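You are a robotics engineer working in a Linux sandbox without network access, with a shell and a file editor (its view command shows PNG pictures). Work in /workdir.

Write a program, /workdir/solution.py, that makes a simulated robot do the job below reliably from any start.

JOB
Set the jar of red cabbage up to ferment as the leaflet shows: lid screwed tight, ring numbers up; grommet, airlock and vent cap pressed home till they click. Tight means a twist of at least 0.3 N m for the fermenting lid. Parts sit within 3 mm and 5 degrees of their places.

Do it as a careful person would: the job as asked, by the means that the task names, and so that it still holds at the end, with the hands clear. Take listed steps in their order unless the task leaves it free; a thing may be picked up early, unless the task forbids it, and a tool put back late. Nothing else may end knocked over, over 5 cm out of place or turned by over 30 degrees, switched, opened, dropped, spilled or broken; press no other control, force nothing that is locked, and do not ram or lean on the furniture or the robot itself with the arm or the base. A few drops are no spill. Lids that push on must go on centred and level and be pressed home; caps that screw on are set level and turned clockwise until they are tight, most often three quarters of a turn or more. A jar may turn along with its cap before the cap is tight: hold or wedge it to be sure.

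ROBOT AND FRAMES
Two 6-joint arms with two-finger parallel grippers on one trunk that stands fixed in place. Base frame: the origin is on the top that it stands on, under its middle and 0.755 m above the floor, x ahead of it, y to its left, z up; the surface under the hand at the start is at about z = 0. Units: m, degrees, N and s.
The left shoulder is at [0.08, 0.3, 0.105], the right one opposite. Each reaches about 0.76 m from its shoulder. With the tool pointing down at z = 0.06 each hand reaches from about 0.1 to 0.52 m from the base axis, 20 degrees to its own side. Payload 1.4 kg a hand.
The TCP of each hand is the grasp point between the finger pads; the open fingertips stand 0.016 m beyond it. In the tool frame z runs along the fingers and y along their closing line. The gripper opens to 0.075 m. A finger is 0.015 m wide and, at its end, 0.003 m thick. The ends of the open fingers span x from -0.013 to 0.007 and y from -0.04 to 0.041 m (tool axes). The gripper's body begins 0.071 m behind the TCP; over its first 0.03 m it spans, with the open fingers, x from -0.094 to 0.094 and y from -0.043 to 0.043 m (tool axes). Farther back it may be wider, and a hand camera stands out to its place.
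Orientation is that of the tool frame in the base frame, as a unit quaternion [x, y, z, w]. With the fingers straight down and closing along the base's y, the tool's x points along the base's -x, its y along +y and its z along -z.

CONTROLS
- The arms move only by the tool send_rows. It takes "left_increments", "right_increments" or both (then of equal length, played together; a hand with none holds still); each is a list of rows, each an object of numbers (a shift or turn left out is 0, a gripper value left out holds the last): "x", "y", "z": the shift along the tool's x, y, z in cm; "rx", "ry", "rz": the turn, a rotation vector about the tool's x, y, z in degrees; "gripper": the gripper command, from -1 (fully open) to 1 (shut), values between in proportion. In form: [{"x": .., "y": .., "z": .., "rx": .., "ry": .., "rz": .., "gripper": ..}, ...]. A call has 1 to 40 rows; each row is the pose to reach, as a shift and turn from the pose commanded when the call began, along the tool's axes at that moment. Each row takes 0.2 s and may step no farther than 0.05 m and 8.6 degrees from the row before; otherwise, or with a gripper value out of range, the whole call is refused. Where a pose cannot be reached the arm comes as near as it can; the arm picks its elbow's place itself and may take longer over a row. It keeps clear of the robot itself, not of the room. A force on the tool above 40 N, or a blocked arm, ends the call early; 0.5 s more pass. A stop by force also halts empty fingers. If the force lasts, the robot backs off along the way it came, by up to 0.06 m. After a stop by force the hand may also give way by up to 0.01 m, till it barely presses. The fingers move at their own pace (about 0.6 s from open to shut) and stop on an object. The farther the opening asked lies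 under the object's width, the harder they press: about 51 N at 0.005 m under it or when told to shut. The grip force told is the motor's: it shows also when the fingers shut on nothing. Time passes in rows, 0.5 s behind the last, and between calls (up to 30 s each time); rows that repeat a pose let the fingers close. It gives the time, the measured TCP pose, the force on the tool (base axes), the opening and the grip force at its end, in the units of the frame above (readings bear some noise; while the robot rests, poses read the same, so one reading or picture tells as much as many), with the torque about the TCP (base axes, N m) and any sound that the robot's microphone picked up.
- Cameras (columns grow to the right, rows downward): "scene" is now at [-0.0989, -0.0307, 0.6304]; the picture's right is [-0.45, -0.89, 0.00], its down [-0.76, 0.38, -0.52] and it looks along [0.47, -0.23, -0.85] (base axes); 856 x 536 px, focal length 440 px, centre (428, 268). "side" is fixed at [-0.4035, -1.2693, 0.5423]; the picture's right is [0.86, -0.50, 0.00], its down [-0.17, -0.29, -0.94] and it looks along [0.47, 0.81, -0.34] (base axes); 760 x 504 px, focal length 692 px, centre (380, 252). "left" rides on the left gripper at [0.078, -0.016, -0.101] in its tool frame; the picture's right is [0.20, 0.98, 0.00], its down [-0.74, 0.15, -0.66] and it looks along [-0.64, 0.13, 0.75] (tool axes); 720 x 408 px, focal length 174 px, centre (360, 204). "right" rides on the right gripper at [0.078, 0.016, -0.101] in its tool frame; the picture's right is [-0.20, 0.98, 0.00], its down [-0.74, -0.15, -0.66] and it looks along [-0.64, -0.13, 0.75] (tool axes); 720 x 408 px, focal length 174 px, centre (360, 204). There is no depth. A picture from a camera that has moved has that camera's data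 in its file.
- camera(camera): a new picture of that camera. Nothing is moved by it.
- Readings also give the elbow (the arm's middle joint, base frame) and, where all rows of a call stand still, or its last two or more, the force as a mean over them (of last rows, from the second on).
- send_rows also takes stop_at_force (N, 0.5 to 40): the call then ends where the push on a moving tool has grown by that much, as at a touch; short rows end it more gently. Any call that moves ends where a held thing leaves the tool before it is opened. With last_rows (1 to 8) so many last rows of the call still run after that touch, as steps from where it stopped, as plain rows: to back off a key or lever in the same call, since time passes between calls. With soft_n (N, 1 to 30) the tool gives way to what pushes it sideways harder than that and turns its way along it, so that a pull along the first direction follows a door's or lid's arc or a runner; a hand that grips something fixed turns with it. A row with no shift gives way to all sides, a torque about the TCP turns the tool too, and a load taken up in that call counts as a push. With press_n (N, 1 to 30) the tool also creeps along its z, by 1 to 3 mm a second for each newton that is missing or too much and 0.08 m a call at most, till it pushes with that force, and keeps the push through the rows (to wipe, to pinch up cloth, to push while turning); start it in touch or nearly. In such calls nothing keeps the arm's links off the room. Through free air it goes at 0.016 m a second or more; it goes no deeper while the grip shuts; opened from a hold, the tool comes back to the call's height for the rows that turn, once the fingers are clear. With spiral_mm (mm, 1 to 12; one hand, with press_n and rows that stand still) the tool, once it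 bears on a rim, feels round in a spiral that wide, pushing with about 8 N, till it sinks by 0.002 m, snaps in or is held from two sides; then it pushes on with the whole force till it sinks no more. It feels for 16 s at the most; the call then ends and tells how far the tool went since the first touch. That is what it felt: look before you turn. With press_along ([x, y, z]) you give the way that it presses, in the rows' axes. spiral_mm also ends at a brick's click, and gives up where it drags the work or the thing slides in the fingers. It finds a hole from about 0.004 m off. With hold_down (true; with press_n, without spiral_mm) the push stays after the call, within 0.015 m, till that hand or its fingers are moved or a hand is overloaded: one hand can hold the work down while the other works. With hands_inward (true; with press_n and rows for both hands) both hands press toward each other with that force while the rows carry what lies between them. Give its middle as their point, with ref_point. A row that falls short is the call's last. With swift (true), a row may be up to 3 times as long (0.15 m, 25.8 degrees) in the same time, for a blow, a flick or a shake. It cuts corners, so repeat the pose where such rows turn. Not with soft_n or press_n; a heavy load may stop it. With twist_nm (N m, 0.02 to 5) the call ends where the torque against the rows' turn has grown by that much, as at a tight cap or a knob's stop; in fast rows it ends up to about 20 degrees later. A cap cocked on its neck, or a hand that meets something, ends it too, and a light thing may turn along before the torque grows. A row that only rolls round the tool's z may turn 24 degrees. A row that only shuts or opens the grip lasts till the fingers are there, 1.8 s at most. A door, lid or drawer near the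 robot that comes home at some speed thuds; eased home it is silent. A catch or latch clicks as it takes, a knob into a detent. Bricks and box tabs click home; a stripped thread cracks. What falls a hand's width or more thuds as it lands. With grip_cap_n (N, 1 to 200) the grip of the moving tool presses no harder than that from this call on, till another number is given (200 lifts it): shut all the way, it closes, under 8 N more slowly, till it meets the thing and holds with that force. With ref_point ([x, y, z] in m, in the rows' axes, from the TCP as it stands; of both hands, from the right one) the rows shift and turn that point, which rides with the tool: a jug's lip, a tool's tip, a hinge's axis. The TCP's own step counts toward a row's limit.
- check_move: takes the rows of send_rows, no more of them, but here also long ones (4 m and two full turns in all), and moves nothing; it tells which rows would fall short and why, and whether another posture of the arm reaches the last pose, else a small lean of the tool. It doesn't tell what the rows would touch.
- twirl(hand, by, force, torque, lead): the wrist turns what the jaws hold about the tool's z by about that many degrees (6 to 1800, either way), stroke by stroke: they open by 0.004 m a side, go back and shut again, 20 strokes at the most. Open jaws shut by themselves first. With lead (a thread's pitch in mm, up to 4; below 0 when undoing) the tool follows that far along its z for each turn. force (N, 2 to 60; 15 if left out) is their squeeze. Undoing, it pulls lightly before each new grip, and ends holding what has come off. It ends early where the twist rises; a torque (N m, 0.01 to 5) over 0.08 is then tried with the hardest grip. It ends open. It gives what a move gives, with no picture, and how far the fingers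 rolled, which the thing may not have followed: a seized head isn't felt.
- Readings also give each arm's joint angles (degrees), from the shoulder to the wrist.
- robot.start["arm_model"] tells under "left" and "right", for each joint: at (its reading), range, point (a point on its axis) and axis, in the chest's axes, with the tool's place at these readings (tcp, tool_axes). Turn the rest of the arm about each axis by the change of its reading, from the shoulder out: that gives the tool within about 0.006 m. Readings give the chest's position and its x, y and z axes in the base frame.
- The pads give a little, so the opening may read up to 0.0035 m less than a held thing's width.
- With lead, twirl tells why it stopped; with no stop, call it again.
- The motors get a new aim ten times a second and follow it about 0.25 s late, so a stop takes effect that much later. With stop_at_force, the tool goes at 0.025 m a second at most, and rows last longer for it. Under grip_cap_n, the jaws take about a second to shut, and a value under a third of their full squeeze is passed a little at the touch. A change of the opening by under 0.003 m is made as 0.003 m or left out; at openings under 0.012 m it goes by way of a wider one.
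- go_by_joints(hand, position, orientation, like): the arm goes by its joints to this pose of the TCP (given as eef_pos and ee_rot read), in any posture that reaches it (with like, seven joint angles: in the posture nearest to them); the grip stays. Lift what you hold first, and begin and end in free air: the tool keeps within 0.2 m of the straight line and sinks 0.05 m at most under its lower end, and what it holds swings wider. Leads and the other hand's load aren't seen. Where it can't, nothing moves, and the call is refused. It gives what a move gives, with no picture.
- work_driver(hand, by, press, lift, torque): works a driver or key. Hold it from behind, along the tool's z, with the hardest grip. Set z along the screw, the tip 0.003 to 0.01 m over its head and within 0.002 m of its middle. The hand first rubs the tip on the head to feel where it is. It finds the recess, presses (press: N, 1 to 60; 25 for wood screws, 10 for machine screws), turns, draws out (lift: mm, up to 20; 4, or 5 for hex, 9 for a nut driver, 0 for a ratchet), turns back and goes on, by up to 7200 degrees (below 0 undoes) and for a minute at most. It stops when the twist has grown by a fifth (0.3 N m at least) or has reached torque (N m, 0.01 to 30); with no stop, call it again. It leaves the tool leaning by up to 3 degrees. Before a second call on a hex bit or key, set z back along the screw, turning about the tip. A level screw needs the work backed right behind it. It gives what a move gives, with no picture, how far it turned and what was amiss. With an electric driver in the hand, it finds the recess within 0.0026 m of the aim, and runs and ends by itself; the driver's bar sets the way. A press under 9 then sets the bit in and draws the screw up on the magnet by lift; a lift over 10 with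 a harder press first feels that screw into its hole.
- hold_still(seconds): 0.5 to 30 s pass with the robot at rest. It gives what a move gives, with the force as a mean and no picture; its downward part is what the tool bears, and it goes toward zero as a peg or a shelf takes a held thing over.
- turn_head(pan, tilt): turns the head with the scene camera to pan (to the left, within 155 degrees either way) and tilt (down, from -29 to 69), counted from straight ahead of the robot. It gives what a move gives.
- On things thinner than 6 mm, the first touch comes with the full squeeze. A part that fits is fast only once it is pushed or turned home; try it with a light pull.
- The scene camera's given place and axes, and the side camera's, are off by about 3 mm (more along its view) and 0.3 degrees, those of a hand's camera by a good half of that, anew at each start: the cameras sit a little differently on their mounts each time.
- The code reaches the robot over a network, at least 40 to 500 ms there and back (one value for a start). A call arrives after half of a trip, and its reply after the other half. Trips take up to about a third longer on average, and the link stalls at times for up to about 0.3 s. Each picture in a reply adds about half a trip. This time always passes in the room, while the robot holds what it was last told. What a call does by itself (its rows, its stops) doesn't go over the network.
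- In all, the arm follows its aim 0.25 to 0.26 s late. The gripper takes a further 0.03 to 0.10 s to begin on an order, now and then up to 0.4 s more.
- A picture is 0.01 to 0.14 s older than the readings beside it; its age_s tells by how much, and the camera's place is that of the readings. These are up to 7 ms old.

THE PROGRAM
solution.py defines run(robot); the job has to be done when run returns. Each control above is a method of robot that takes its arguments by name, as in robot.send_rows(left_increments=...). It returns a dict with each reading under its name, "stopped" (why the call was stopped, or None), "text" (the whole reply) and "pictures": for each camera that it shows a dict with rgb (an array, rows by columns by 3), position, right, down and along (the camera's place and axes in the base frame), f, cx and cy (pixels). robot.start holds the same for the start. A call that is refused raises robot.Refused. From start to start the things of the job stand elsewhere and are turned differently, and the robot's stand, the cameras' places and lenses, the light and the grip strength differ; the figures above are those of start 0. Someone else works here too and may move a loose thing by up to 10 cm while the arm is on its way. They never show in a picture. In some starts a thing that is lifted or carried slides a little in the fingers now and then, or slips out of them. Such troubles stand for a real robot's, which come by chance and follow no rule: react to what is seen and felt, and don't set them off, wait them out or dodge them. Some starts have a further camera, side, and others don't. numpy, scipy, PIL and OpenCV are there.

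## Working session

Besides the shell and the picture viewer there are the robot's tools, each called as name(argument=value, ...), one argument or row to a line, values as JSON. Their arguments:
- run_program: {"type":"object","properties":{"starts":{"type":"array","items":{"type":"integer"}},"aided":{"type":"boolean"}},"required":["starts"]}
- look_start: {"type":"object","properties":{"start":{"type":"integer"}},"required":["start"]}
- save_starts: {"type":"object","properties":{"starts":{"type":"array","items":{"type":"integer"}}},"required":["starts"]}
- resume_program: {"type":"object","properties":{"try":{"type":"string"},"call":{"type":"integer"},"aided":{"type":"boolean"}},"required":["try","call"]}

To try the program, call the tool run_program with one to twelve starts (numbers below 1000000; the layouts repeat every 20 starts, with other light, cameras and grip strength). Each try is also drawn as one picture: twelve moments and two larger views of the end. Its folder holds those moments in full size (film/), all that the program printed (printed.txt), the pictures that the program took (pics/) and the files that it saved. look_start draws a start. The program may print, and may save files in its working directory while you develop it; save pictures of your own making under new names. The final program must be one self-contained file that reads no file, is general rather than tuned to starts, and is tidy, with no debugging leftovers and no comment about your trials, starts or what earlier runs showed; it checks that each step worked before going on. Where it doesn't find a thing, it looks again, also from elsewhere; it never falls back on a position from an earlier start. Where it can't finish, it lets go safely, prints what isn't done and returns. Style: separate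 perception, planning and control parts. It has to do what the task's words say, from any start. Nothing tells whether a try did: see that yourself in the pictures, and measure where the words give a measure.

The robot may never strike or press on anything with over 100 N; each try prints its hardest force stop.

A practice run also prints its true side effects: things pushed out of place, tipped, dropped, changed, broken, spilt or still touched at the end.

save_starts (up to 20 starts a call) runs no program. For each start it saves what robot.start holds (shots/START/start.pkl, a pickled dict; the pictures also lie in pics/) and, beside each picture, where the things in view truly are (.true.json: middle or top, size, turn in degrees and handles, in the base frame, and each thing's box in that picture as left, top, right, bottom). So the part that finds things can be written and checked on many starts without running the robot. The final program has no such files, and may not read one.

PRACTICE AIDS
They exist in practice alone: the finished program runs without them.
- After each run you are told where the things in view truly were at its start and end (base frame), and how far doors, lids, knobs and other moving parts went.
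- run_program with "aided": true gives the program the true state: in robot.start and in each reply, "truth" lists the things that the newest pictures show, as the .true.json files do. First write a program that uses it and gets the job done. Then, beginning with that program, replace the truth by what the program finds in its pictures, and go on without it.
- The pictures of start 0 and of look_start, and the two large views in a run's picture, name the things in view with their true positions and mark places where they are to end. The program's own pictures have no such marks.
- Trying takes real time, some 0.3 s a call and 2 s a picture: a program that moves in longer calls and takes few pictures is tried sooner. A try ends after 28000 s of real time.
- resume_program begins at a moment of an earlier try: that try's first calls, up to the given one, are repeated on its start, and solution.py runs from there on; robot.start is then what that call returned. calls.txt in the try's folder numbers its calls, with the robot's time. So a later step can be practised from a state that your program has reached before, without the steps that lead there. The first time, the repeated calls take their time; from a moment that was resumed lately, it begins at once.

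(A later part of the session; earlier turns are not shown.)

```bash
cd /workdir && cat src/p6_control.py
```

```text
# ======================================================================================
# Control
# ======================================================================================

FRICTION = np.array([0.25, 0.45, 0.55, 0.37, 0.42, 0.25]) * DEG
SCATTER = np.array([0.13, 0.16, 0.25, 0.16, 0.11, 0.13]) * DEG
ROWS_PER_CALL = 40


class Trouble(Exception):
    """A step did not go as planned."""


class Interrupted(Trouble):
    """The robot ended a move early."""


class Hand:
    """Moves one arm. Its joints are soft and stick, so each is aimed ahead of where it is to go by
    a lead that is learnt on the way, and forces are made by aiming the joints farther still."""

    def __init__(self, rig, side, arm):
        self.rig, self.side, self.arm = rig, side, arm
        self.aim, self.lost = self.q, True
        self.bias, self.way, self.load = np.zeros((3, 6))
        self.part = self.hold = self.width = None

    def reading(self, name):
        return self.rig.readings[f"{self.side}_{name}"]

    @property
    def q(self):
        return self.arm.joints_for(pose(self.reading("eef_pos"), Rotation.from_quat(self.reading("ee_rot")).as_matrix()))

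    @property
    def opening(self):
        return self.reading("grip_width")

    @property
    def model(self):
        return self.rig.sight.models[self.side]

    @property
    def tool(self):
        return self.model.tool(self.q)

    @property
    def body(self):
        return Body(self.model, self.opening, self.part and Solid(self.part.shape, self.hold))

    def twist(self, point):
        """The torque about the vertical through a point, anticlockwise, that acts on the hand."""
        return (self.reading("moment") + np.cross(self.tool[:3, 3] - point, self.reading("wrist_force")))[2]

    def jump(self, q):
        """Goes to a posture by the robot's own planner, which makes the aim exactly known."""
        T = self.arm.forward(q)
        self.rig.call("go_by_joints", hand=self.side, position=T[:3, 3].tolist(),
                      orientation=Rotation.from_matrix(T[:3, :3]).as_quat().tolist())
        self.way = np.sign(q - self.aim) * (np.abs(q - self.aim) > 3 * FRICTION)
        self.aim, self.lost = q, False

    def send(self, aims, gripper=None, **options):
        """Plays joint aims as rows."""
        aims = np.clip(aims, self.arm.low + 0.2 * DEG, self.arm.high - 0.2 * DEG)
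        for first in range(0, len(aims), ROWS_PER_CALL):
            part = aims[first:first + ROWS_PER_CALL]
            steps = inverse(self.arm.forward(self.aim)) @ self.arm.forward(part)
            values = np.c_[steps[:, :3, 3] * 100, spin_vector(steps[:, :3, :3]) / DEG]
            rows = [dict(zip(("x", "y", "z", "rx", "ry", "rz"), row)) for row in values.tolist()]
            if gripper is not None:
                rows = [dict(row, gripper=gripper) for row in rows]
            reply = self.rig.call("send_rows", **{f"{self.side}_increments": rows}, **options)
            self.aim = part[-1]
            why = reply["stopped"] or next((key for key in reply if "approached as far" in key), None)
            if why:
                self.aim, self.way, self.load, self.lost = self.q + self.bias, np.zeros(6), np.zeros(6), True
                raise Interrupted(why)

    def follow(self, path, loads=0.0, since=None, rest=1):
        """Passes through the postures of a path, one a row, with extra joint torques if given."""
        loads = np.broadcast_to(loads, path.shape)
        bearing = self.model.torques(path, np.zeros(3), UP * (self.part.weight if self.part else 0))
        aims = []
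        for step, q, load in zip(np.diff(path, axis=0, prepend=[self.q if since is None else since]), path, loads + bearing):
            self.way = np.clip(self.way + step / (0.02 * DEG), -1, 1)
            aims.append(q + self.bias + FRICTION * self.way + load / STIFFNESS)
        self.load = loads[-1]
        self.send(np.array(aims + aims[-1:] * rest))

    def travel(self, nodes, stride=30 * MM):
        """Goes through free air from posture to posture and learns the joints' leads from where they end."""
        self.follow(np.concatenate([paced(self.arm, a, b, stride) for a, b in zip(nodes, nodes[1:])]))
        self.bias += 0.35 * np.clip(nodes[-1] - self.q, -DEG, DEG) * (np.abs(self.way) > 0.99)

    def joints_for(self, T):
        q = self.model.joints_for(T)
        if np.min(self.arm.margin(q)) < 0.5 * DEG:
            raise Trouble("a pose is out of the arm's reach")
        return q

    def glide(self, T, stride=10 * MM):
        """Takes the tool to a pose along a straight line."""
        self.follow(self.joints_for(straight(self.tool, T, stride)))

    def settle(self, q, measure, tolerance, tries=6):
        """Corrects the posture till its error, as the rows of the measure weigh it, is within the
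        tolerance. Every move scatters, so only the joints that help most are moved."""
        for _ in range(tries):
            now = self.q
            error = measure @ (q - now)
            if norm(error) < tolerance:
                return True
            options = []
            for chosen in np.transpose(grid(*[(False, True)] * 6))[1:]:
                step = np.zeros(6)
                rates, damping = measure[:, chosen], (0.012 ** 2) * np.eye(chosen.sum())
                step[chosen] = np.linalg.solve(rates.T @ rates + damping, rates.T @ error)
                cost = error @ (error - measure @ step) + ((measure * SCATTER * chosen) ** 2).sum()
                options.append((cost if self.arm.margin(now + step) > DEG else np.inf, step))
            step = min(options, key=lambda option: option[0])[1]
            self.shift(step)
            self.bias += 0.25 * np.clip(now + step - self.q, -DEG, DEG) * (step != 0)
        return norm(measure @ (q - self.q)) < tolerance

    def shift(self, step, rows=1):
        """Turns some joints a little and leaves the others at ease where they stick."""
        self.way = np.sign(step)
        self.follow(self.q + np.linspace(0, step, rows + int(np.abs(step).sum() / (3 * DEG)) + 1)[1:], rest=0)

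    def reach(self, T, weights, tolerance):
        """Settles the tool at a pose; the weights are for its errors along its own axes."""
        q = self.joints_for(T)
        rates = self.arm.jacobian(self.model.chain(q), T[:3, 3])
        return self.settle(q, np.r_[(T[:3, :3] * weights).T @ rates[:3], 0.02 * rates[3:]], tolerance, 4)

    def press(self, q, point, force):
        """Pushes from a posture with a force at a point of the tool frame; the force changes gradually."""
        load = self.model.torques(q, point, force)
        change = difference(*self.arm.forward(np.array([q + load / STIFFNESS, self.aim])))
        rows = int(max(norm(change[:3]) / (12 * MM), norm(change[3:]) / (3 * DEG))) + 2
        shares = np.arange(1, rows + 1)[:, None] / rows
        before = self.aim - self.bias - FRICTION * self.way - self.load / STIFFNESS
        self.way = np.zeros(6)
        self.follow(before + shares * (q - before), self.load + shares * (load - self.load), before)

    def ease(self):
        """Takes all force off, where the arm stands."""
        q = self.q + self.bias
        self.way, self.load = np.zeros((2, 6))
        self.send(paced(self.arm, self.aim, q, 20 * MM))

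    def grip(self, opening, force=200):
        """Moves the fingers to an opening; they stop on what is between them with at most that force."""
        command = float(np.clip(1 - 2 * opening / FULL_OPENING, -1, 1))
        self.send(np.array([self.aim] * 3), command, grip_cap_n=force)

    def spread(self, opening):
        """Sets empty fingers to an opening, unless they have it."""
        if abs(self.opening - opening) > 1.5 * MM:
            self.grip(opening)


class Rig:
    """The robot: its latest readings, its two hands and its cameras."""

    def __init__(self, robot):
        self.robot, self.readings, self.clicks = robot, robot.start, 0
        chest = np.round(robot.start["chest position"], 3)
        arms = {side: Arm(robot.start["arm_model"][side], chest) for side in SIDES}
        self.sight = Sight(arms, robot.start["pictures"])
        self.hands = {side: Hand(self, side, arms[side]) for side in SIDES}

    def other(self, hand):
        return next(other for other in self.hands.values() if other is not hand)

    def call(self, control, **arguments):
        try:
            reply = getattr(self.robot, control)(**arguments)
        except self.robot.Refused as refusal:
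            raise Trouble(f"{control} was refused: {refusal}")
        if "clock" in reply:
            self.readings = reply
        self.clicks += any(word in str(reply.get("heard")) for word in ("snap", "click"))
        return reply

    def picture(self, camera):
        return self.call("camera", camera=camera)["pictures"][camera]

    def look(self, camera, things=(), picture=None):
        return self.sight.view(camera, picture or self.picture(camera),
                               {side: hand.q for side, hand in self.hands.items()},
                               {side: hand.opening for side, hand in self.hands.items()}, things)
```

```bash
cd /workdir && sed -n 322,404p src/p7_job.py
```

```text
        height, around = grid(np.array([-30, 0, 0, 25]) * MM - self.part.shape.height / 2, TURNS[::9])
        points = apply(step.goal(self.base_pose, step.entry), Shape.revolve(np.c_[radius + 0 * height, height], around))
        line = unit(np.cross(UP, (tools[0] @ hand.model.lens())[:3, 3]))
        watcher = room.rig.other(hand)
        posted = room.watch(watcher, points, line, 22 * DEG, hand.model.blocks(postures[0], hand.opening),
                            [block for q in postures for block in clearing(hand.model, q, hand.opening)])
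        self.watcher = watcher.side if posted else "scene"
        say("  watcher", self.watcher)  # DEV

    def gauge(self, guess):
        """Measures the part, and the plate if that is its base, against the jar from both cameras."""
        room = self.room
        views, marks = [room.look(self.hand.side), room.look(self.watcher)], room.landmarks()
        aiming = self.step.base is PLATE and not room.engaged(self.step, inverse(self.frame) @ guess.T)
        if aiming:
            marks.append(room.placed[PLATE])
        sighting, *marks = gauge(guess, marks, views, room.solids(self.part, *[mark.part for mark in marks]))
        note("measure" if guess.held else "inspect", [sighting, *marks], guess.T if guess.held else None)  # DEV
        self.frame = sighting.seen @ inverse(sighting.T)
        if aiming:
            room.placed[PLATE] = Sighting(PLATE, marks[-1].T, room.placed[PLATE].cov)
        return sighting

    def locate(self):
        """Measures the part where it has been left."""
        room = self.room
        sighting = room.loose[self.part] = self.gauge(Sighting(self.part, room.loose[self.part].T, LOOSE))
        sunk = sunk_float(sighting.views) if self.part is FLOAT else None
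        if sunk is not None:
            return Sighting(FLOAT, sunk, FIRM)
        if sighting.quality < 0.3:
            del room.loose[self.part]
            raise Trouble(f"the {self.part.name} is not where it was left")
        return sighting

    def poise(self, tool, tolerance):
        """Settles the part's foot where it would be with the tool at a pose; its height matters less."""
        hand = self.hand
        q = hand.joints_for(tool)
        rates = hand.arm.jacobian(hand.model.chain(q), apply(tool, [self.foot])[0])
        measure = np.r_[np.diag([1, 1, 0.4]) @ rates[:3], 0.015 * rates[3:5]]
        hand.settle(q, measure, tolerance, 4)
        say("  poised", measure @ (q - hand.q) / MM)  # DEV

    def stroke(self, tools, forces):
        """Takes the tool through some poses, bearing with a force at the part's foot in each."""
        hand = self.hand
        shares = np.arange(1, 4 * len(tools) + 1) / 4
        ends = np.r_[[hand.q], hand.joints_for(np.array(tools))]
        path, forces = (np.transpose([np.interp(shares, np.arange(len(ends)), column) for column in table.T])
                        for table in (ends, np.r_[[np.zeros(3)], forces]))
        hand.follow(path, hand.model.torques(path, self.foot, forces))

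    def push(self, force):
        """Presses the part along its base's axis."""
        hand = self.hand
        hand.press(hand.joints_for(self.tool_at(self.offset[Z])), self.foot, -force * self.axis)
        say("  pushed %.0f" % force, self.offset / MM, hand.reading("wrist_force"), "open %.1f" % (hand.opening / MM), truly(self.part))  # DEV

    def click(self):
        """Pushes ever harder till the part clicks."""
        rig, clicks = self.room.rig, self.room.rig.clicks
        for force in np.arange(7, strength(self.hand.model, self.hand.tool, self.foot) + 0.1, 3):
            self.push(force)
            if rig.clicks > clicks:
                break
        self.push(4)


class Pressing(Work):
    """Presses home, with the fingertips on its top, a part that sits on its base."""

    def __init__(self, room, step, shunned):
        top = along_axis(room.loose[step.part].place * UP, UP)
        plan = plan_pressing(room.rig.sight.models, step, top, room.fixed + room.solids(step.part, step.base), shunned)
        if plan is None:
            raise Trouble(f"the {step.part.name} cannot be pressed")
        say("pressing", plan.side, "lean %.0f cost %.1f" % (np.arctan2(-plan.hold[0, 2], -plan.hold[2, 2]) / DEG, plan.cost))  # DEV
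        super().__init__(room, step, room.rig.hands[plan.side])
        self.hand.hold, self.like = plan.hold, plan.tool
        shunned.append(plan)

    def run(self):
```

```bash
cd /workdir && cat src/p5_plan.py
```

```text
# ======================================================================================
# Planning
# ======================================================================================

TRAVEL_GAP = 22 * MM
SELF_GAP = 7 * MM
ARMS_GAP = 14 * MM
HOVER = 65 * MM
HARDEST_PUSH = 34
PARKED = (-30, 0.22, 0.2, 16)
TURNS = np.arange(72) * 5 * DEG
WIDEST_LEAD = 27 * DEG
ROOMY, CRAMPED = (0.5 * MM, 2.5 * DEG), (-2 * MM, 1.2 * DEG)  # The least gap to things and angle to joint limits.


def skin(block, spacing):
    """Points on the edges of a block and across its faces."""
    a, b = block.corners[np.array([(t[i - 1], t[i]) for t in ConvexHull(block.corners).simplices for i in range(3)]).T]
    points = np.concatenate([block.corners] + [np.linspace(p, q, int(norm(q - p) / spacing) + 2) for p, q in zip(a, b)])
    first = np.unique(np.round(points / spacing), axis=0, return_index=True)[1]
    return points[np.union1d(first, np.arange(len(block.corners)))]


class Body:
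    """An arm with its hand, and what that holds, as points that must keep clear of things."""

    FINGER = np.concatenate([points[(points[:, 2] > -12 * MM) == tip] for points, tip in
                             ((skin(FINGERS[1], 4 * MM), True), (skin(FINGERS[1], 12 * MM), False))])
    HEEL = skin(HEEL, 12 * MM)
    HAND = np.concatenate([skin(block, 24 * MM) for block in HAND_BODY + HAND_CAMERA])
    LINKS = {i: points[points[:, 0] > (0.1 if i == 1 else -1)]
             for i, points in ((i, skin(ARM_LINKS[i], 45 * MM)) for i in (1, 2, 3))}

    def __init__(self, model, opening, held=None):
        self.model = model
        finger, heel = (points + (0, opening / 2, 0) for points in (self.FINGER, self.HEEL))
        exact = np.concatenate([finger, finger * (1, -1, 1), heel] + ([held.corners] if held else []))
        self.points = np.concatenate([exact, self.HAND])
        self.pads = np.repeat([0, 6 * MM, 10 * MM], [len(exact), len(self.HAND), sum(map(len, self.LINKS.values()))])

    def gaps(self, q, obstacles):
        """For each posture, the gap to each obstacle, to the arm itself and to the table, as far as it is small."""
        frames = self.model.chain(np.atleast_2d(q))
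        points = np.concatenate([apply(frames[-1], self.points)] + [apply(frames[i], p) for i, p in self.LINKS.items()], 1)
        lows, highs, far = points.min(1), points.max(1), 40 * MM
        gaps = np.full((len(points), len(obstacles) + 2), far - 10 * MM)
        gaps[:, -1] = np.minimum(gaps[:, -1], (points[..., 2] - self.pads).min(1))
        for i in (0, 1):
            own = ARM_LINKS[i].distance(apply(inverse(frames[i]) @ frames[-1], self.HAND)).min(1)
            gaps[:, -2] = np.minimum(gaps[:, -2], own - SELF_GAP)
        for k, obstacle in enumerate(obstacles):
            low, high = obstacle.corners.min(0) - far, obstacle.corners.max(0) + far
            close = np.flatnonzero(((lows < high) & (highs > low)).all(1))
            i, j = np.nonzero(((points[close] > low) & (points[close] < high)).all(-1))
            np.minimum.at(gaps[:, k], close[i], obstacle.distance(points[close[i], j]) - self.pads[j])
        return gaps

    def cost(self, poses, obstacles, least_gap=ROOMY[0], least_margin=ROOMY[1]):
        """How awkward each series of tool poses is, by nearness to joint limits and obstacles."""
        q = self.model.joints_for(poses)
        margin = self.model.arm.margin(q).min(1)
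        cost, able = np.full(len(q), np.inf), margin > least_margin
        if able.any():
            gaps = self.gaps(q[able].reshape(-1, 6), obstacles).reshape(able.sum(), q.shape[1], -1).min(1)
            crowding = np.exp(-np.maximum(gaps, least_gap) / (5 * MM)).sum(1)
            cost[able] = np.where(gaps.min(1) > least_gap, 2 * crowding + 2 * np.exp(-margin[able] / (8 * DEG)), np.inf)
        return cost + 0.3 * np.square(np.nan_to_num(q[:, 0, 4:])).sum(1)


def between(arm, a, b, spacing):
    """Postures on the straight way from one to another, evenly and closely enough to check."""
    tools = arm.forward(np.linspace(a, b, 8))
    length = max(norm(np.diff(tools[:, :3, 3], axis=0)).sum(), 0.13 * np.abs(b - a).max())
    return np.linspace(a, b, int(length / spacing) + 2)


def waypoints(start, goal, spread, rng):
    """Postures to try on the way between two: near either with the arm raised, and at random between them."""
    ends = np.repeat([start, goal], 40, 0)
    raised = ends - rng.uniform(0, 1, (80, 1)) * (0, 2 * spread, 0, 0, 0, 0) + rng.normal(size=(80, 6)) * spread / 3
    share = np.clip(rng.uniform(-0.3, 1.3, (240, 1)), 0, 1)
    anywhere = start + share * (goal - start) + rng.normal(size=(240, 6)) * spread * np.array([1, 1, 1, 1, 0.5, 0.5])
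    return rng.permutation(np.r_[raised, anywhere])


def route(body, start, goal, obstacles, rng):
    """Postures between which the arm can go straight from start to goal, or None."""
    arm = body.model.arm
    nodes = np.array([start, goal])
    at_ends, ends = body.gaps(nodes, obstacles) - 2 * MM, arm.forward(nodes)[:, :3, 3]

    def clear(i, j, gap):
        """Near an end that has less than the gap, it is enough that the room grows."""
        postures = between(arm, nodes[i], nodes[j], 12 * MM)
        gone = norm(arm.forward(postures)[:, None, :3, 3] - ends)
        need = np.minimum((at_ends + gone[..., None] * (gap - 0.6 * TRAVEL_GAP) / (35 * MM)).min(1), gap)
        return all((body.gaps(postures[some], obstacles) >= need[some]).all() for some in (slice(1, None, 4), slice(None)))

    if clear(0, 1, TRAVEL_GAP):
        return nodes
    for spread, gap in ((15, 1), (30, 1), (20, 0.8), (45, 0.8), (12, 0.6), (30, 0.6)):
        tried, gap = waypoints(start, goal, spread * DEG, rng), gap * TRAVEL_GAP
        tried = tried[arm.margin(tried) > 4 * DEG]
        nodes = np.concatenate([nodes[:2], tried[body.gaps(tried, obstacles).min(1) > gap + 5 * MM][:70]])
        lengths = norm((nodes[:, None] - nodes) * (1, 1, 1, 0.7, 0.5, 0.3)) + 0.1
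        checked = set()
        for _ in range(250):
            before = dijkstra(lengths, indices=0, return_predecessors=True)[1]
            if before[1] < 0:
                break
            way = [1]
            while way[0]:
                way.insert(0, before[way[0]])
            for i, j in zip(way, way[1:]):
                if (i, j) not in checked and not clear(i, j, gap):
                    lengths[i, j] = lengths[j, i] = np.inf
                    break
                checked.add((i, j))
            else:
                return nodes[way]
    return None


def eased(count):
    """Shares of a way, one a row, that gather and lose speed gently."""
    rows = np.arange(1, count + 1)
    speeds = np.minimum(np.minimum(rows, rows[::-1]), 3)
    return np.cumsum(speeds) / speeds.sum()


def paced(arm, a, b, stride):
    """Postures, one a row, on the straight way from one to another."""
    shares = np.linspace(0, 1, 25)
    tools = arm.forward(a + shares[:, None] * (b - a))
    steps = inverse(tools[:-1]) @ tools[1:]
    gone = np.r_[0, np.cumsum(np.maximum(norm(steps[:, :3, 3]), 0.3 * norm(spin_vector(steps[:, :3, :3]))) + 1e-9)]
    return a + np.interp(eased(int(gone[-1] / stride) + 3) * gone[-1], gone, shares)[:, None] * (b - a)


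def straight(A, B, stride):
    """Poses, one a row, on the straight line from one to another."""
    step = difference(B, A)
    length = max(norm(step[:3]), 0.2 * norm(step[3:]))
    return np.array([nudged(A, share * step) for share in eased(int(length / stride) + 3)])


def standing(model, side, heading, reach, height, lean, roll=0, swing=0):
    """A posture by the tool's heading inward from its shoulder, its reach, height and lean (degrees)."""
    inward = DEG if side == "right" else -DEG
    place = model.arm.foot * (1, 1, 0) + (reach * np.cos(heading * inward), reach * np.sin(heading * inward), height)
    return model.arm.joints_for(pose(place) @ turn(Z, (heading + swing) * inward) @ turn(Y, np.pi - lean * DEG)
                                @ turn(Z, roll * inward))


def clearing(model, q, opening=FULL_OPENING):
    """The room that the other arm has to leave to an arm in a posture."""
    return [block.grown(ARMS_GAP) for block in model.blocks(q, opening)]


def beside(models, side):
    """The room that an arm has to leave to the other one while that is parked."""
    other = SIDES[1 - SIDES.index(side)]
    return clearing(models[other], standing(models[other], other, *PARKED))


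def hold_at(part, lean, height, depth):
    """A part's pose in the tool frame when its axis crosses the pads at a lean, a height over its foot
    and a depth beyond the TCP."""
    down = np.array([np.sin(lean), 0, np.cos(lean)])
    return pose((2 * MM, 0, depth) + down * (height - part.shape.height / 2)) @ turn(Y, np.pi + lean)


def hold_of(part, lean, tips):
    """The same, by the height of the fingertips over its foot."""
    depth = 10 * MM if abs(lean) < 45 * DEG else np.clip(19.5 * MM - part.shape.radius, 7 * MM, 10 * MM)
    return hold_at(part, lean, tips + ((FINGERTIP - (2 * MM, 0, depth)) @ (np.sin(lean), 0, np.cos(lean))).max(), depth)


def pinched(hold):
    """The nearest hold with the part's axis midway between the pads, where they force it to be."""
    axis = unit(hold[:3, Z] * (1, 0, 1))
    return pose(hold[:3, 3] * (1, 0, 1)) @ turn(Y, np.arctan2(axis[X], axis[Z]))


def working_holds(step):
    """Holds with which a part can be put in its place, each with its width between the fingers and a cost."""
    return [(hold_of(step.part, lean, tips), step.width, 0.15 * i + 0.6 * j)
            for i, lean in enumerate(step.leans) for j, tips in enumerate(step.tips)]


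def carrying_holds(part):
    """Holds that may serve to carry a part to a better spot, likewise."""
    leans, holds = np.arange(-180, 180, 12) * DEG, []
    for number, (width, low, high) in enumerate(part.waists):
        heights = np.linspace(low + 1.5 * MM, high - 1.5 * MM, 5 if high - low > 20 * MM else 3)
        for lean, height, depth in itertools.product(leans, heights, (7 * MM, 11.5 * MM)):
            off_middle = abs(2 * height - low - high) / (high - low)
            holds.append((hold_at(part, lean, height, depth), width, 0.6 * number + 0.5 * off_middle + (depth > 10 * MM)))
    if part in (GROMMET, FLOAT):
        holds += [(pose((2 * MM, 0, depth * MM)) @ turn(X, angle * DEG), part.shape.height, depth / 5 - 1)
                  for angle in (-90, 90) for depth in (8, 12)]
    if part is RING:
        inner, outer = part.shape.section[:2, 0]
        holds += [(pose((0, sign * (inner + outer) / 2, 0)) @ hold_at(part, lean, height, 10 * MM), outer - inner, 0.5)
                  for lean in leans for sign in (-1, 1) for height in [part.shape.height * (np.cos(lean) > 0)]
                  if abs(np.cos(lean)) > 0.7]
    return holds


def tool_for(part_pose, hold, like):
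    """The tool pose that gives a held part a pose, turned about the part's axis to be most like another."""
    rest = inverse(part_pose) @ like @ hold
    return part_pose @ turn(Z, np.arctan2(rest[1, 0] - rest[0, 1], rest[0, 0] + rest[1, 1])) @ inverse(hold)


def backed(tool, distance):
    """Tool pose(s) lifted as straight up as can be without a shift along the fingers' closing line."""
    closing = tool[..., :3, Y]
    return pose(tool[..., :3, 3] + distance * unit(UP - closing * closing[..., 2:]), tool[..., :3, :3])


def way_out(body, tool, distance, obstacles):
    """The tool pose, upward or straight back, to which a hand best draws away from what is near, or None."""
    up = backed(tool, 1.0)[:3, 3] - tool[:3, 3]
    share, tilt = grid(np.linspace(0, 1, 5), np.array([0, 7, -7, 14, -14, 21]) * DEG)
    ways, gone = unit(up + share[:, None] * (-tool[:3, Z] - up)), np.linspace(0.25, 1, 4)
    tools = pose(tool[:3, 3] + ways[:, None] * gone[:, None] * distance, tool[:3, :3]) @ turn(Y, np.outer(tilt, gone))
    cost = body.cost(tools, obstacles, -8 * MM, 0.6 * DEG) + 3 * np.abs(tilt)
    return tools[cost.argmin(), -1] if np.isfinite(cost.min()) else None


class Grasp:
    """Fingers round a resting part: of which hand, how the part lies between them, how wide it is
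    there, the tool's pose and the opening."""

    def __init__(self, side, hold, width, tool=None, opening=None, cost=np.inf):
        self.side, self.hold, self.width, self.tool, self.opening, self.cost = side, hold, width, tool, opening, cost

    def resembles(self, other):
        return (self.side == other.side and norm(difference(self.hold, other.hold) / np.repeat([4 * MM, 15 * DEG], 3)) < 1
                and angle_between(self.tool[:3, Y], other.tool[:3, Y]) < 30 * DEG)


def cheapest(grasps):
    return sorted((grasp for grasp in grasps if np.isfinite(grasp.cost)), key=lambda grasp: grasp.cost)


def best_grasp(side, model, hold, width, solid, obstacles, limits=ROOMY):
    """The least awkward turn about a resting part's axis from which to take it with a given hold."""
    tools = solid.T @ turn(Z, TURNS) @ inverse(hold)
    tips = apply(tools, np.r_[FINGERTIP + (0, width / 2, 0), FINGERTIP - (0, width / 2, 0)])
    tools = tools[(tools[:, Z, Z] < -0.5) & ((tips[..., Z] - ground(tips)).min(1) > limits[0])]
    best = Grasp(side, hold, width)
    for spare, surcharge in ((18 * MM, 0), (9 * MM, 0.7)) if len(tools) else ():
        opening = min(FULL_OPENING, width + spare)
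        ways = np.stack([backed(tools, distance) for distance in (0, 20 * MM, HOVER)], 1)
        cost = Body(model, opening).cost(ways, obstacles + [solid], *limits) + surcharge + 4 * np.square(tools[:, Z, Y])
        if cost.min() < best.cost:
            best = Grasp(side, hold, width, tools[cost.argmin()], opening, cost.min())
    return best


def deepest(step, hold):
    """How far down the fingers take a part."""
    tips = apply(inverse(hold), FINGERTIP)[:, Z].min() + step.part.shape.height / 2
    return step.entry - (tips - 3 * MM) if step.finish == "drop" else step.seat


def clockwise_runs(able):
    """For each of the turns, how many of the next ones clockwise are possible."""
    runs = np.zeros(len(able))
    for _ in range(len(able)):
        runs = np.where(able, np.roll(runs, 1) + 1, 0)
    return runs


def strength(model, tools, point):
    """How hard a point of the tool can push down from each pose: the joints have to be aimed ahead for that."""
    q = model.joints_for(tools)
    lead = model.torques(q, point, -UP) / STIFFNESS
    spare = np.where(lead > 0, model.arm.high - q, q - model.arm.low) - 2 * DEG
    return np.clip(np.nan_to_num((np.minimum(spare, WIDEST_LEAD) / (np.abs(lead) + 1e-9)).min(-1)), 0, HARDEST_PUSH)


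def best_placing(model, step, hold, base_pose, obstacles):
    """The tool pose with which a held part is best brought home, and what that costs."""
    heights = (deepest(step, hold), step.entry + 14 * MM)
    tools = np.stack([step.goal(base_pose, h) @ turn(Z, TURNS) @ inverse(hold) for h in heights], 1)
    cost = Body(model, step.width + 8 * MM).cost(tools, obstacles, -0.5 * MM)
    if step.finish == "screw":
        runs = np.minimum(clockwise_runs(np.isfinite(cost)) * TURNS[1], 200 * DEG)
        cost = np.where(runs > 60 * DEG, 0.3 * cost + 200 * DEG - runs, np.inf)
    if step.part is AIRLOCK:
        cost += np.maximum(0, 26 - strength(model, tools[:, 0], hold[:3, 3])) / 5
    return tools[cost.argmin(), 0], cost.min()


def slanted(tool, foot, axis, low, angle, shift):
    """A tool pose tilted about a point of the tool frame, so that one side dips along an axis,
    and shifted toward that side."""
    middle = apply(tool, [foot])[0]
    return pose(middle + shift * low, spin(angle * np.cross(axis, low))) @ pose(-middle) @ tool


def plan_pressing(models, step, part_pose, obstacles, shunned=()):
    """How both fingertips of a hand best bear on a part's top, or None."""
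    options = []
    for side, lean in itertools.product(SIDES, np.array([10, 18, 26, 34, 42, 50, 58, -15, -30, -45]) * DEG):
        down = np.array([np.sin(lean), 0, np.cos(lean)])
        touch = FINGERTIP[(FINGERTIP @ down).argmax()]
        hold = pose(touch + down * step.part.shape.height / 2) @ turn(Y, np.pi + lean)
        tools = part_pose @ turn(Z, TURNS) @ inverse(hold)
        cost = Body(models[side], step.crown).cost(np.stack([tools, backed(tools, 20 * MM)], 1), obstacles)
        cost += abs(lean) + (HARDEST_PUSH - strength(models[side], tools, touch)) / 4
        options.append(Grasp(side, hold, step.crown, tools[cost.argmin()], step.crown, cost.min()))
        options[-1].cost += 2 * sum(options[-1].resembles(other) for other in shunned)
    return next(iter(cheapest(options)), None)


def resting_places(part, obstacles):
    """Poses in which a part can rest on the roomiest spots of the board: as it is to end, or on its side."""
    obstacles = [obstacle for obstacle in obstacles if obstacle is not BOARD]
    spots = np.transpose(grid(np.arange(-70, 71, 10), np.arange(-260, 261, 10), [BOARD_TOP / MM + 10])) * MM
    gaps = np.min([obstacle.distance(spots) for obstacle in obstacles], 0)
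    gaps = np.minimum(np.minimum(gaps, 0.6 * (norm(spots[:, :2]) - 50 * MM)), 60 * MM) - 0.05 * norm(spots)
    tilts = [tilt for tilt in part.rests if tilt < 150 * DEG and (tilt == 0 or tilt > 80 * DEG)]
    axes = [Shape.revolve((np.sin(tilt), np.cos(tilt)), heading) for tilt in tilts for heading in TURNS[::6 if tilt else 72]]
    poses = []
    for _ in range(6):
        spot = spots[gaps.argmax()]
        gaps[norm(spots - spot) < 60 * MM] = -np.inf
        for axis in axes:
            T = along_axis(spot, axis)
            T = pose(UP * (BOARD_TOP - apply(T, part.shape.surface)[:, Z].min())) @ T
            if min(obstacle.distance(apply(T, part.shape.corners)).min() for obstacle in obstacles) > 12 * MM:
                poses.append(T)
    return poses


class Planner:
    """Finds how a step's part gets to its place: straight, or by way of a better spot. Grasps like
    the shunned ones count as worse."""

    DETOUR = 30

    def __init__(self, models, step, base_pose, obstacles, shunned=()):
        self.models, self.step, self.base_pose, self.obstacles, self.shunned = models, step, base_pose, obstacles, shunned
        self.in_the_way = {side: obstacles + beside(models, side) for side in SIDES}
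        self.holds, self.placing_costs, self.onward_costs = working_holds(step), {}, {}

    def places(self):
        return resting_places(self.step.part, self.obstacles)

    def grasp(self, side, hold, width, T, limits):
        return best_grasp(side, self.models[side], hold, width, Solid(self.step.part.shape, T), self.in_the_way[side], limits)

    def grasps(self, holds, T, limits):
        """The ways to take the part from a pose with some holds, best first."""
        found = []
        for side, (hold, width, surcharge) in itertools.product(SIDES, holds):
            grasp = self.grasp(side, hold, width, T, limits)
            if np.isfinite(grasp.cost):
                grasp.cost += surcharge + 2 * sum(grasp.resembles(other) for other in self.shunned)
                found.append(grasp)
        return cheapest(found)

    def transfer(self, T, limits=ROOMY):
        """The best grasp after which the part can be put in its place, or None."""
        grasps = self.grasps(self.holds, T, limits)
        for grasp in grasps:
            key = grasp.side, grasp.hold.tobytes()
            if key not in self.placing_costs:
                self.placing_costs[key] = best_placing(self.models[grasp.side], self.step, grasp.hold, self.base_pose,
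                                                       self.obstacles)[1]
            grasp.cost += self.placing_costs[key]
        return next(iter(cheapest(grasps)), None)

    def onward_cost(self, T):
        """What it costs to bring the part to its place from a spot."""
        if T.tobytes() not in self.onward_costs:
            onward = self.transfer(T)
            self.onward_costs[T.tobytes()] = onward.cost if onward else self.DETOUR + 10 * angle_between(T[:3, Z], UP)
        return self.onward_costs[T.tobytes()]

    def setting_down(self, held, limits=CRAMPED):
        """How the part is best set down from the grasp that holds it, or None."""
        ways = [(self.grasp(held.side, held.hold, held.width, T, limits), T) for T in self.places]
        ways = sorted(((way, T) for way, T in ways if np.isfinite(way.cost)),
                      key=lambda pair: pair[0].cost + 2 * angle_between(pair[1][:3, Z], UP))
        for number, (way, T) in enumerate(ways):
            way.cost += self.onward_cost(T)
            if number >= 4 and min(way.cost for way, _ in ways[:number + 1]) < self.DETOUR or number == 15:
                ways = ways[:number + 1]
                break
        return next(iter(cheapest(way for way, _ in ways)), None)

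    def shifting(self, T, limits=ROOMY):
        """The best grasp with which the part can be carried to a better spot, or None."""
        holds, options = carrying_holds(self.step.part), []
        for low, high in ((0, 0.55), (0.55, 1.2), (1.2, np.inf)):
            tried = []
            for grasp in self.grasps([hold for hold in holds if low <= hold[2] < high], T, limits):
                if len(tried) < 8 and not any(grasp.resembles(other) for other in tried):
                    tried.append(grasp)
                    way = self.setting_down(grasp, limits)
                    grasp.cost += way.cost if way else np.inf
                    if way and way.cost < self.DETOUR:
                        return grasp
            options += tried
        return next(iter(cheapest(options)), None)

    def plan(self, T):
        """The grasp to begin with, and whether the part can go straight to its place with it; or None."""
        for limits, way in itertools.product((ROOMY, CRAMPED), (self.transfer, self.shifting)):
            grasp = way(T, limits)
            if grasp:
                return grasp, way == self.transfer
        return None


def vantages(model, lens, points, line, elevation, hiding, obstacles, rng):
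    """Postures, best first, from which a hand's camera sees some points well: from about an elevation
    and, if a level line is given, along that. The lens is any view of that camera."""
    body, middle = Body(model, FULL_OPENING), points.mean(0)

    def framing(q):
        cameras = model.tool(q) @ model.lens()
        at, ahead = lens.project(points, cameras), apply(inverse(cameras), [middle])[:, 0]
        framed = ((at > 25) & (at < lens.size - 25)).all((1, 2)) & (ahead[:, Z] > 0.05)
        rays = unit(cameras[:, :3, 3] - middle)
        worth = np.exp(-np.square((np.arcsin(rays[:, Z]) - elevation) / (22 * DEG))) / np.maximum(norm(ahead), 0.12)
        return worth * framed * (model.arm.margin(q) > 6 * DEG) * (1 if line is None else np.square(rays @ line))

    def best_of(q, count):
        q = q[np.isfinite(q).all(1)]
        worth = framing(q)
        tried = np.argsort(-worth * rng.uniform(size=len(q)))[:min(count, np.count_nonzero(worth))]
        free = tried[body.gaps(q[tried], obstacles).min(1) > TRAVEL_GAP] if len(tried) else tried
        free = free[np.argsort(-worth[free])[:40]]
        for i in free:
            eye, blocks = (model.tool(q[i]) @ model.lens())[:3, 3], hiding + model.blocks(q[i], FULL_OPENING, False)
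            worth[i] *= np.mean(~np.any([block.hides(eye, points) for block in blocks], 0)) ** 2
        return q[free[np.argsort(-worth[free])]]

    count = 10000
    around, up, distance = (rng.uniform(*span, count) for span in
                            ((-np.pi, np.pi), (elevation - 14 * DEG, elevation + 20 * DEG), (0.11, 0.3)))
    eyes = middle + distance[:, None] * Shape.revolve(np.c_[np.cos(up), np.sin(up)], around)
    q = rng.uniform(-1, 1, (count, 6)) * (0, 0, 0, 45, 60, 100) * DEG + (0, 0, 0, 55 * DEG, 0, 0)
    q[:, 0] = np.arctan2(*(apply(inverse(model.base), [middle])[0] - model.arm.foot)[1::-1])
    rough = best_of(model.joints_for(pose(eyes, (model.tool(q) @ model.lens())[:, :3, :3]) @ inverse(model.lens())), 700)
    near = np.repeat(rough[:6], 150, 0)
    return np.concatenate([best_of(near + rng.normal(size=near.shape) * 5 * DEG, 400)[:3], rough])
```

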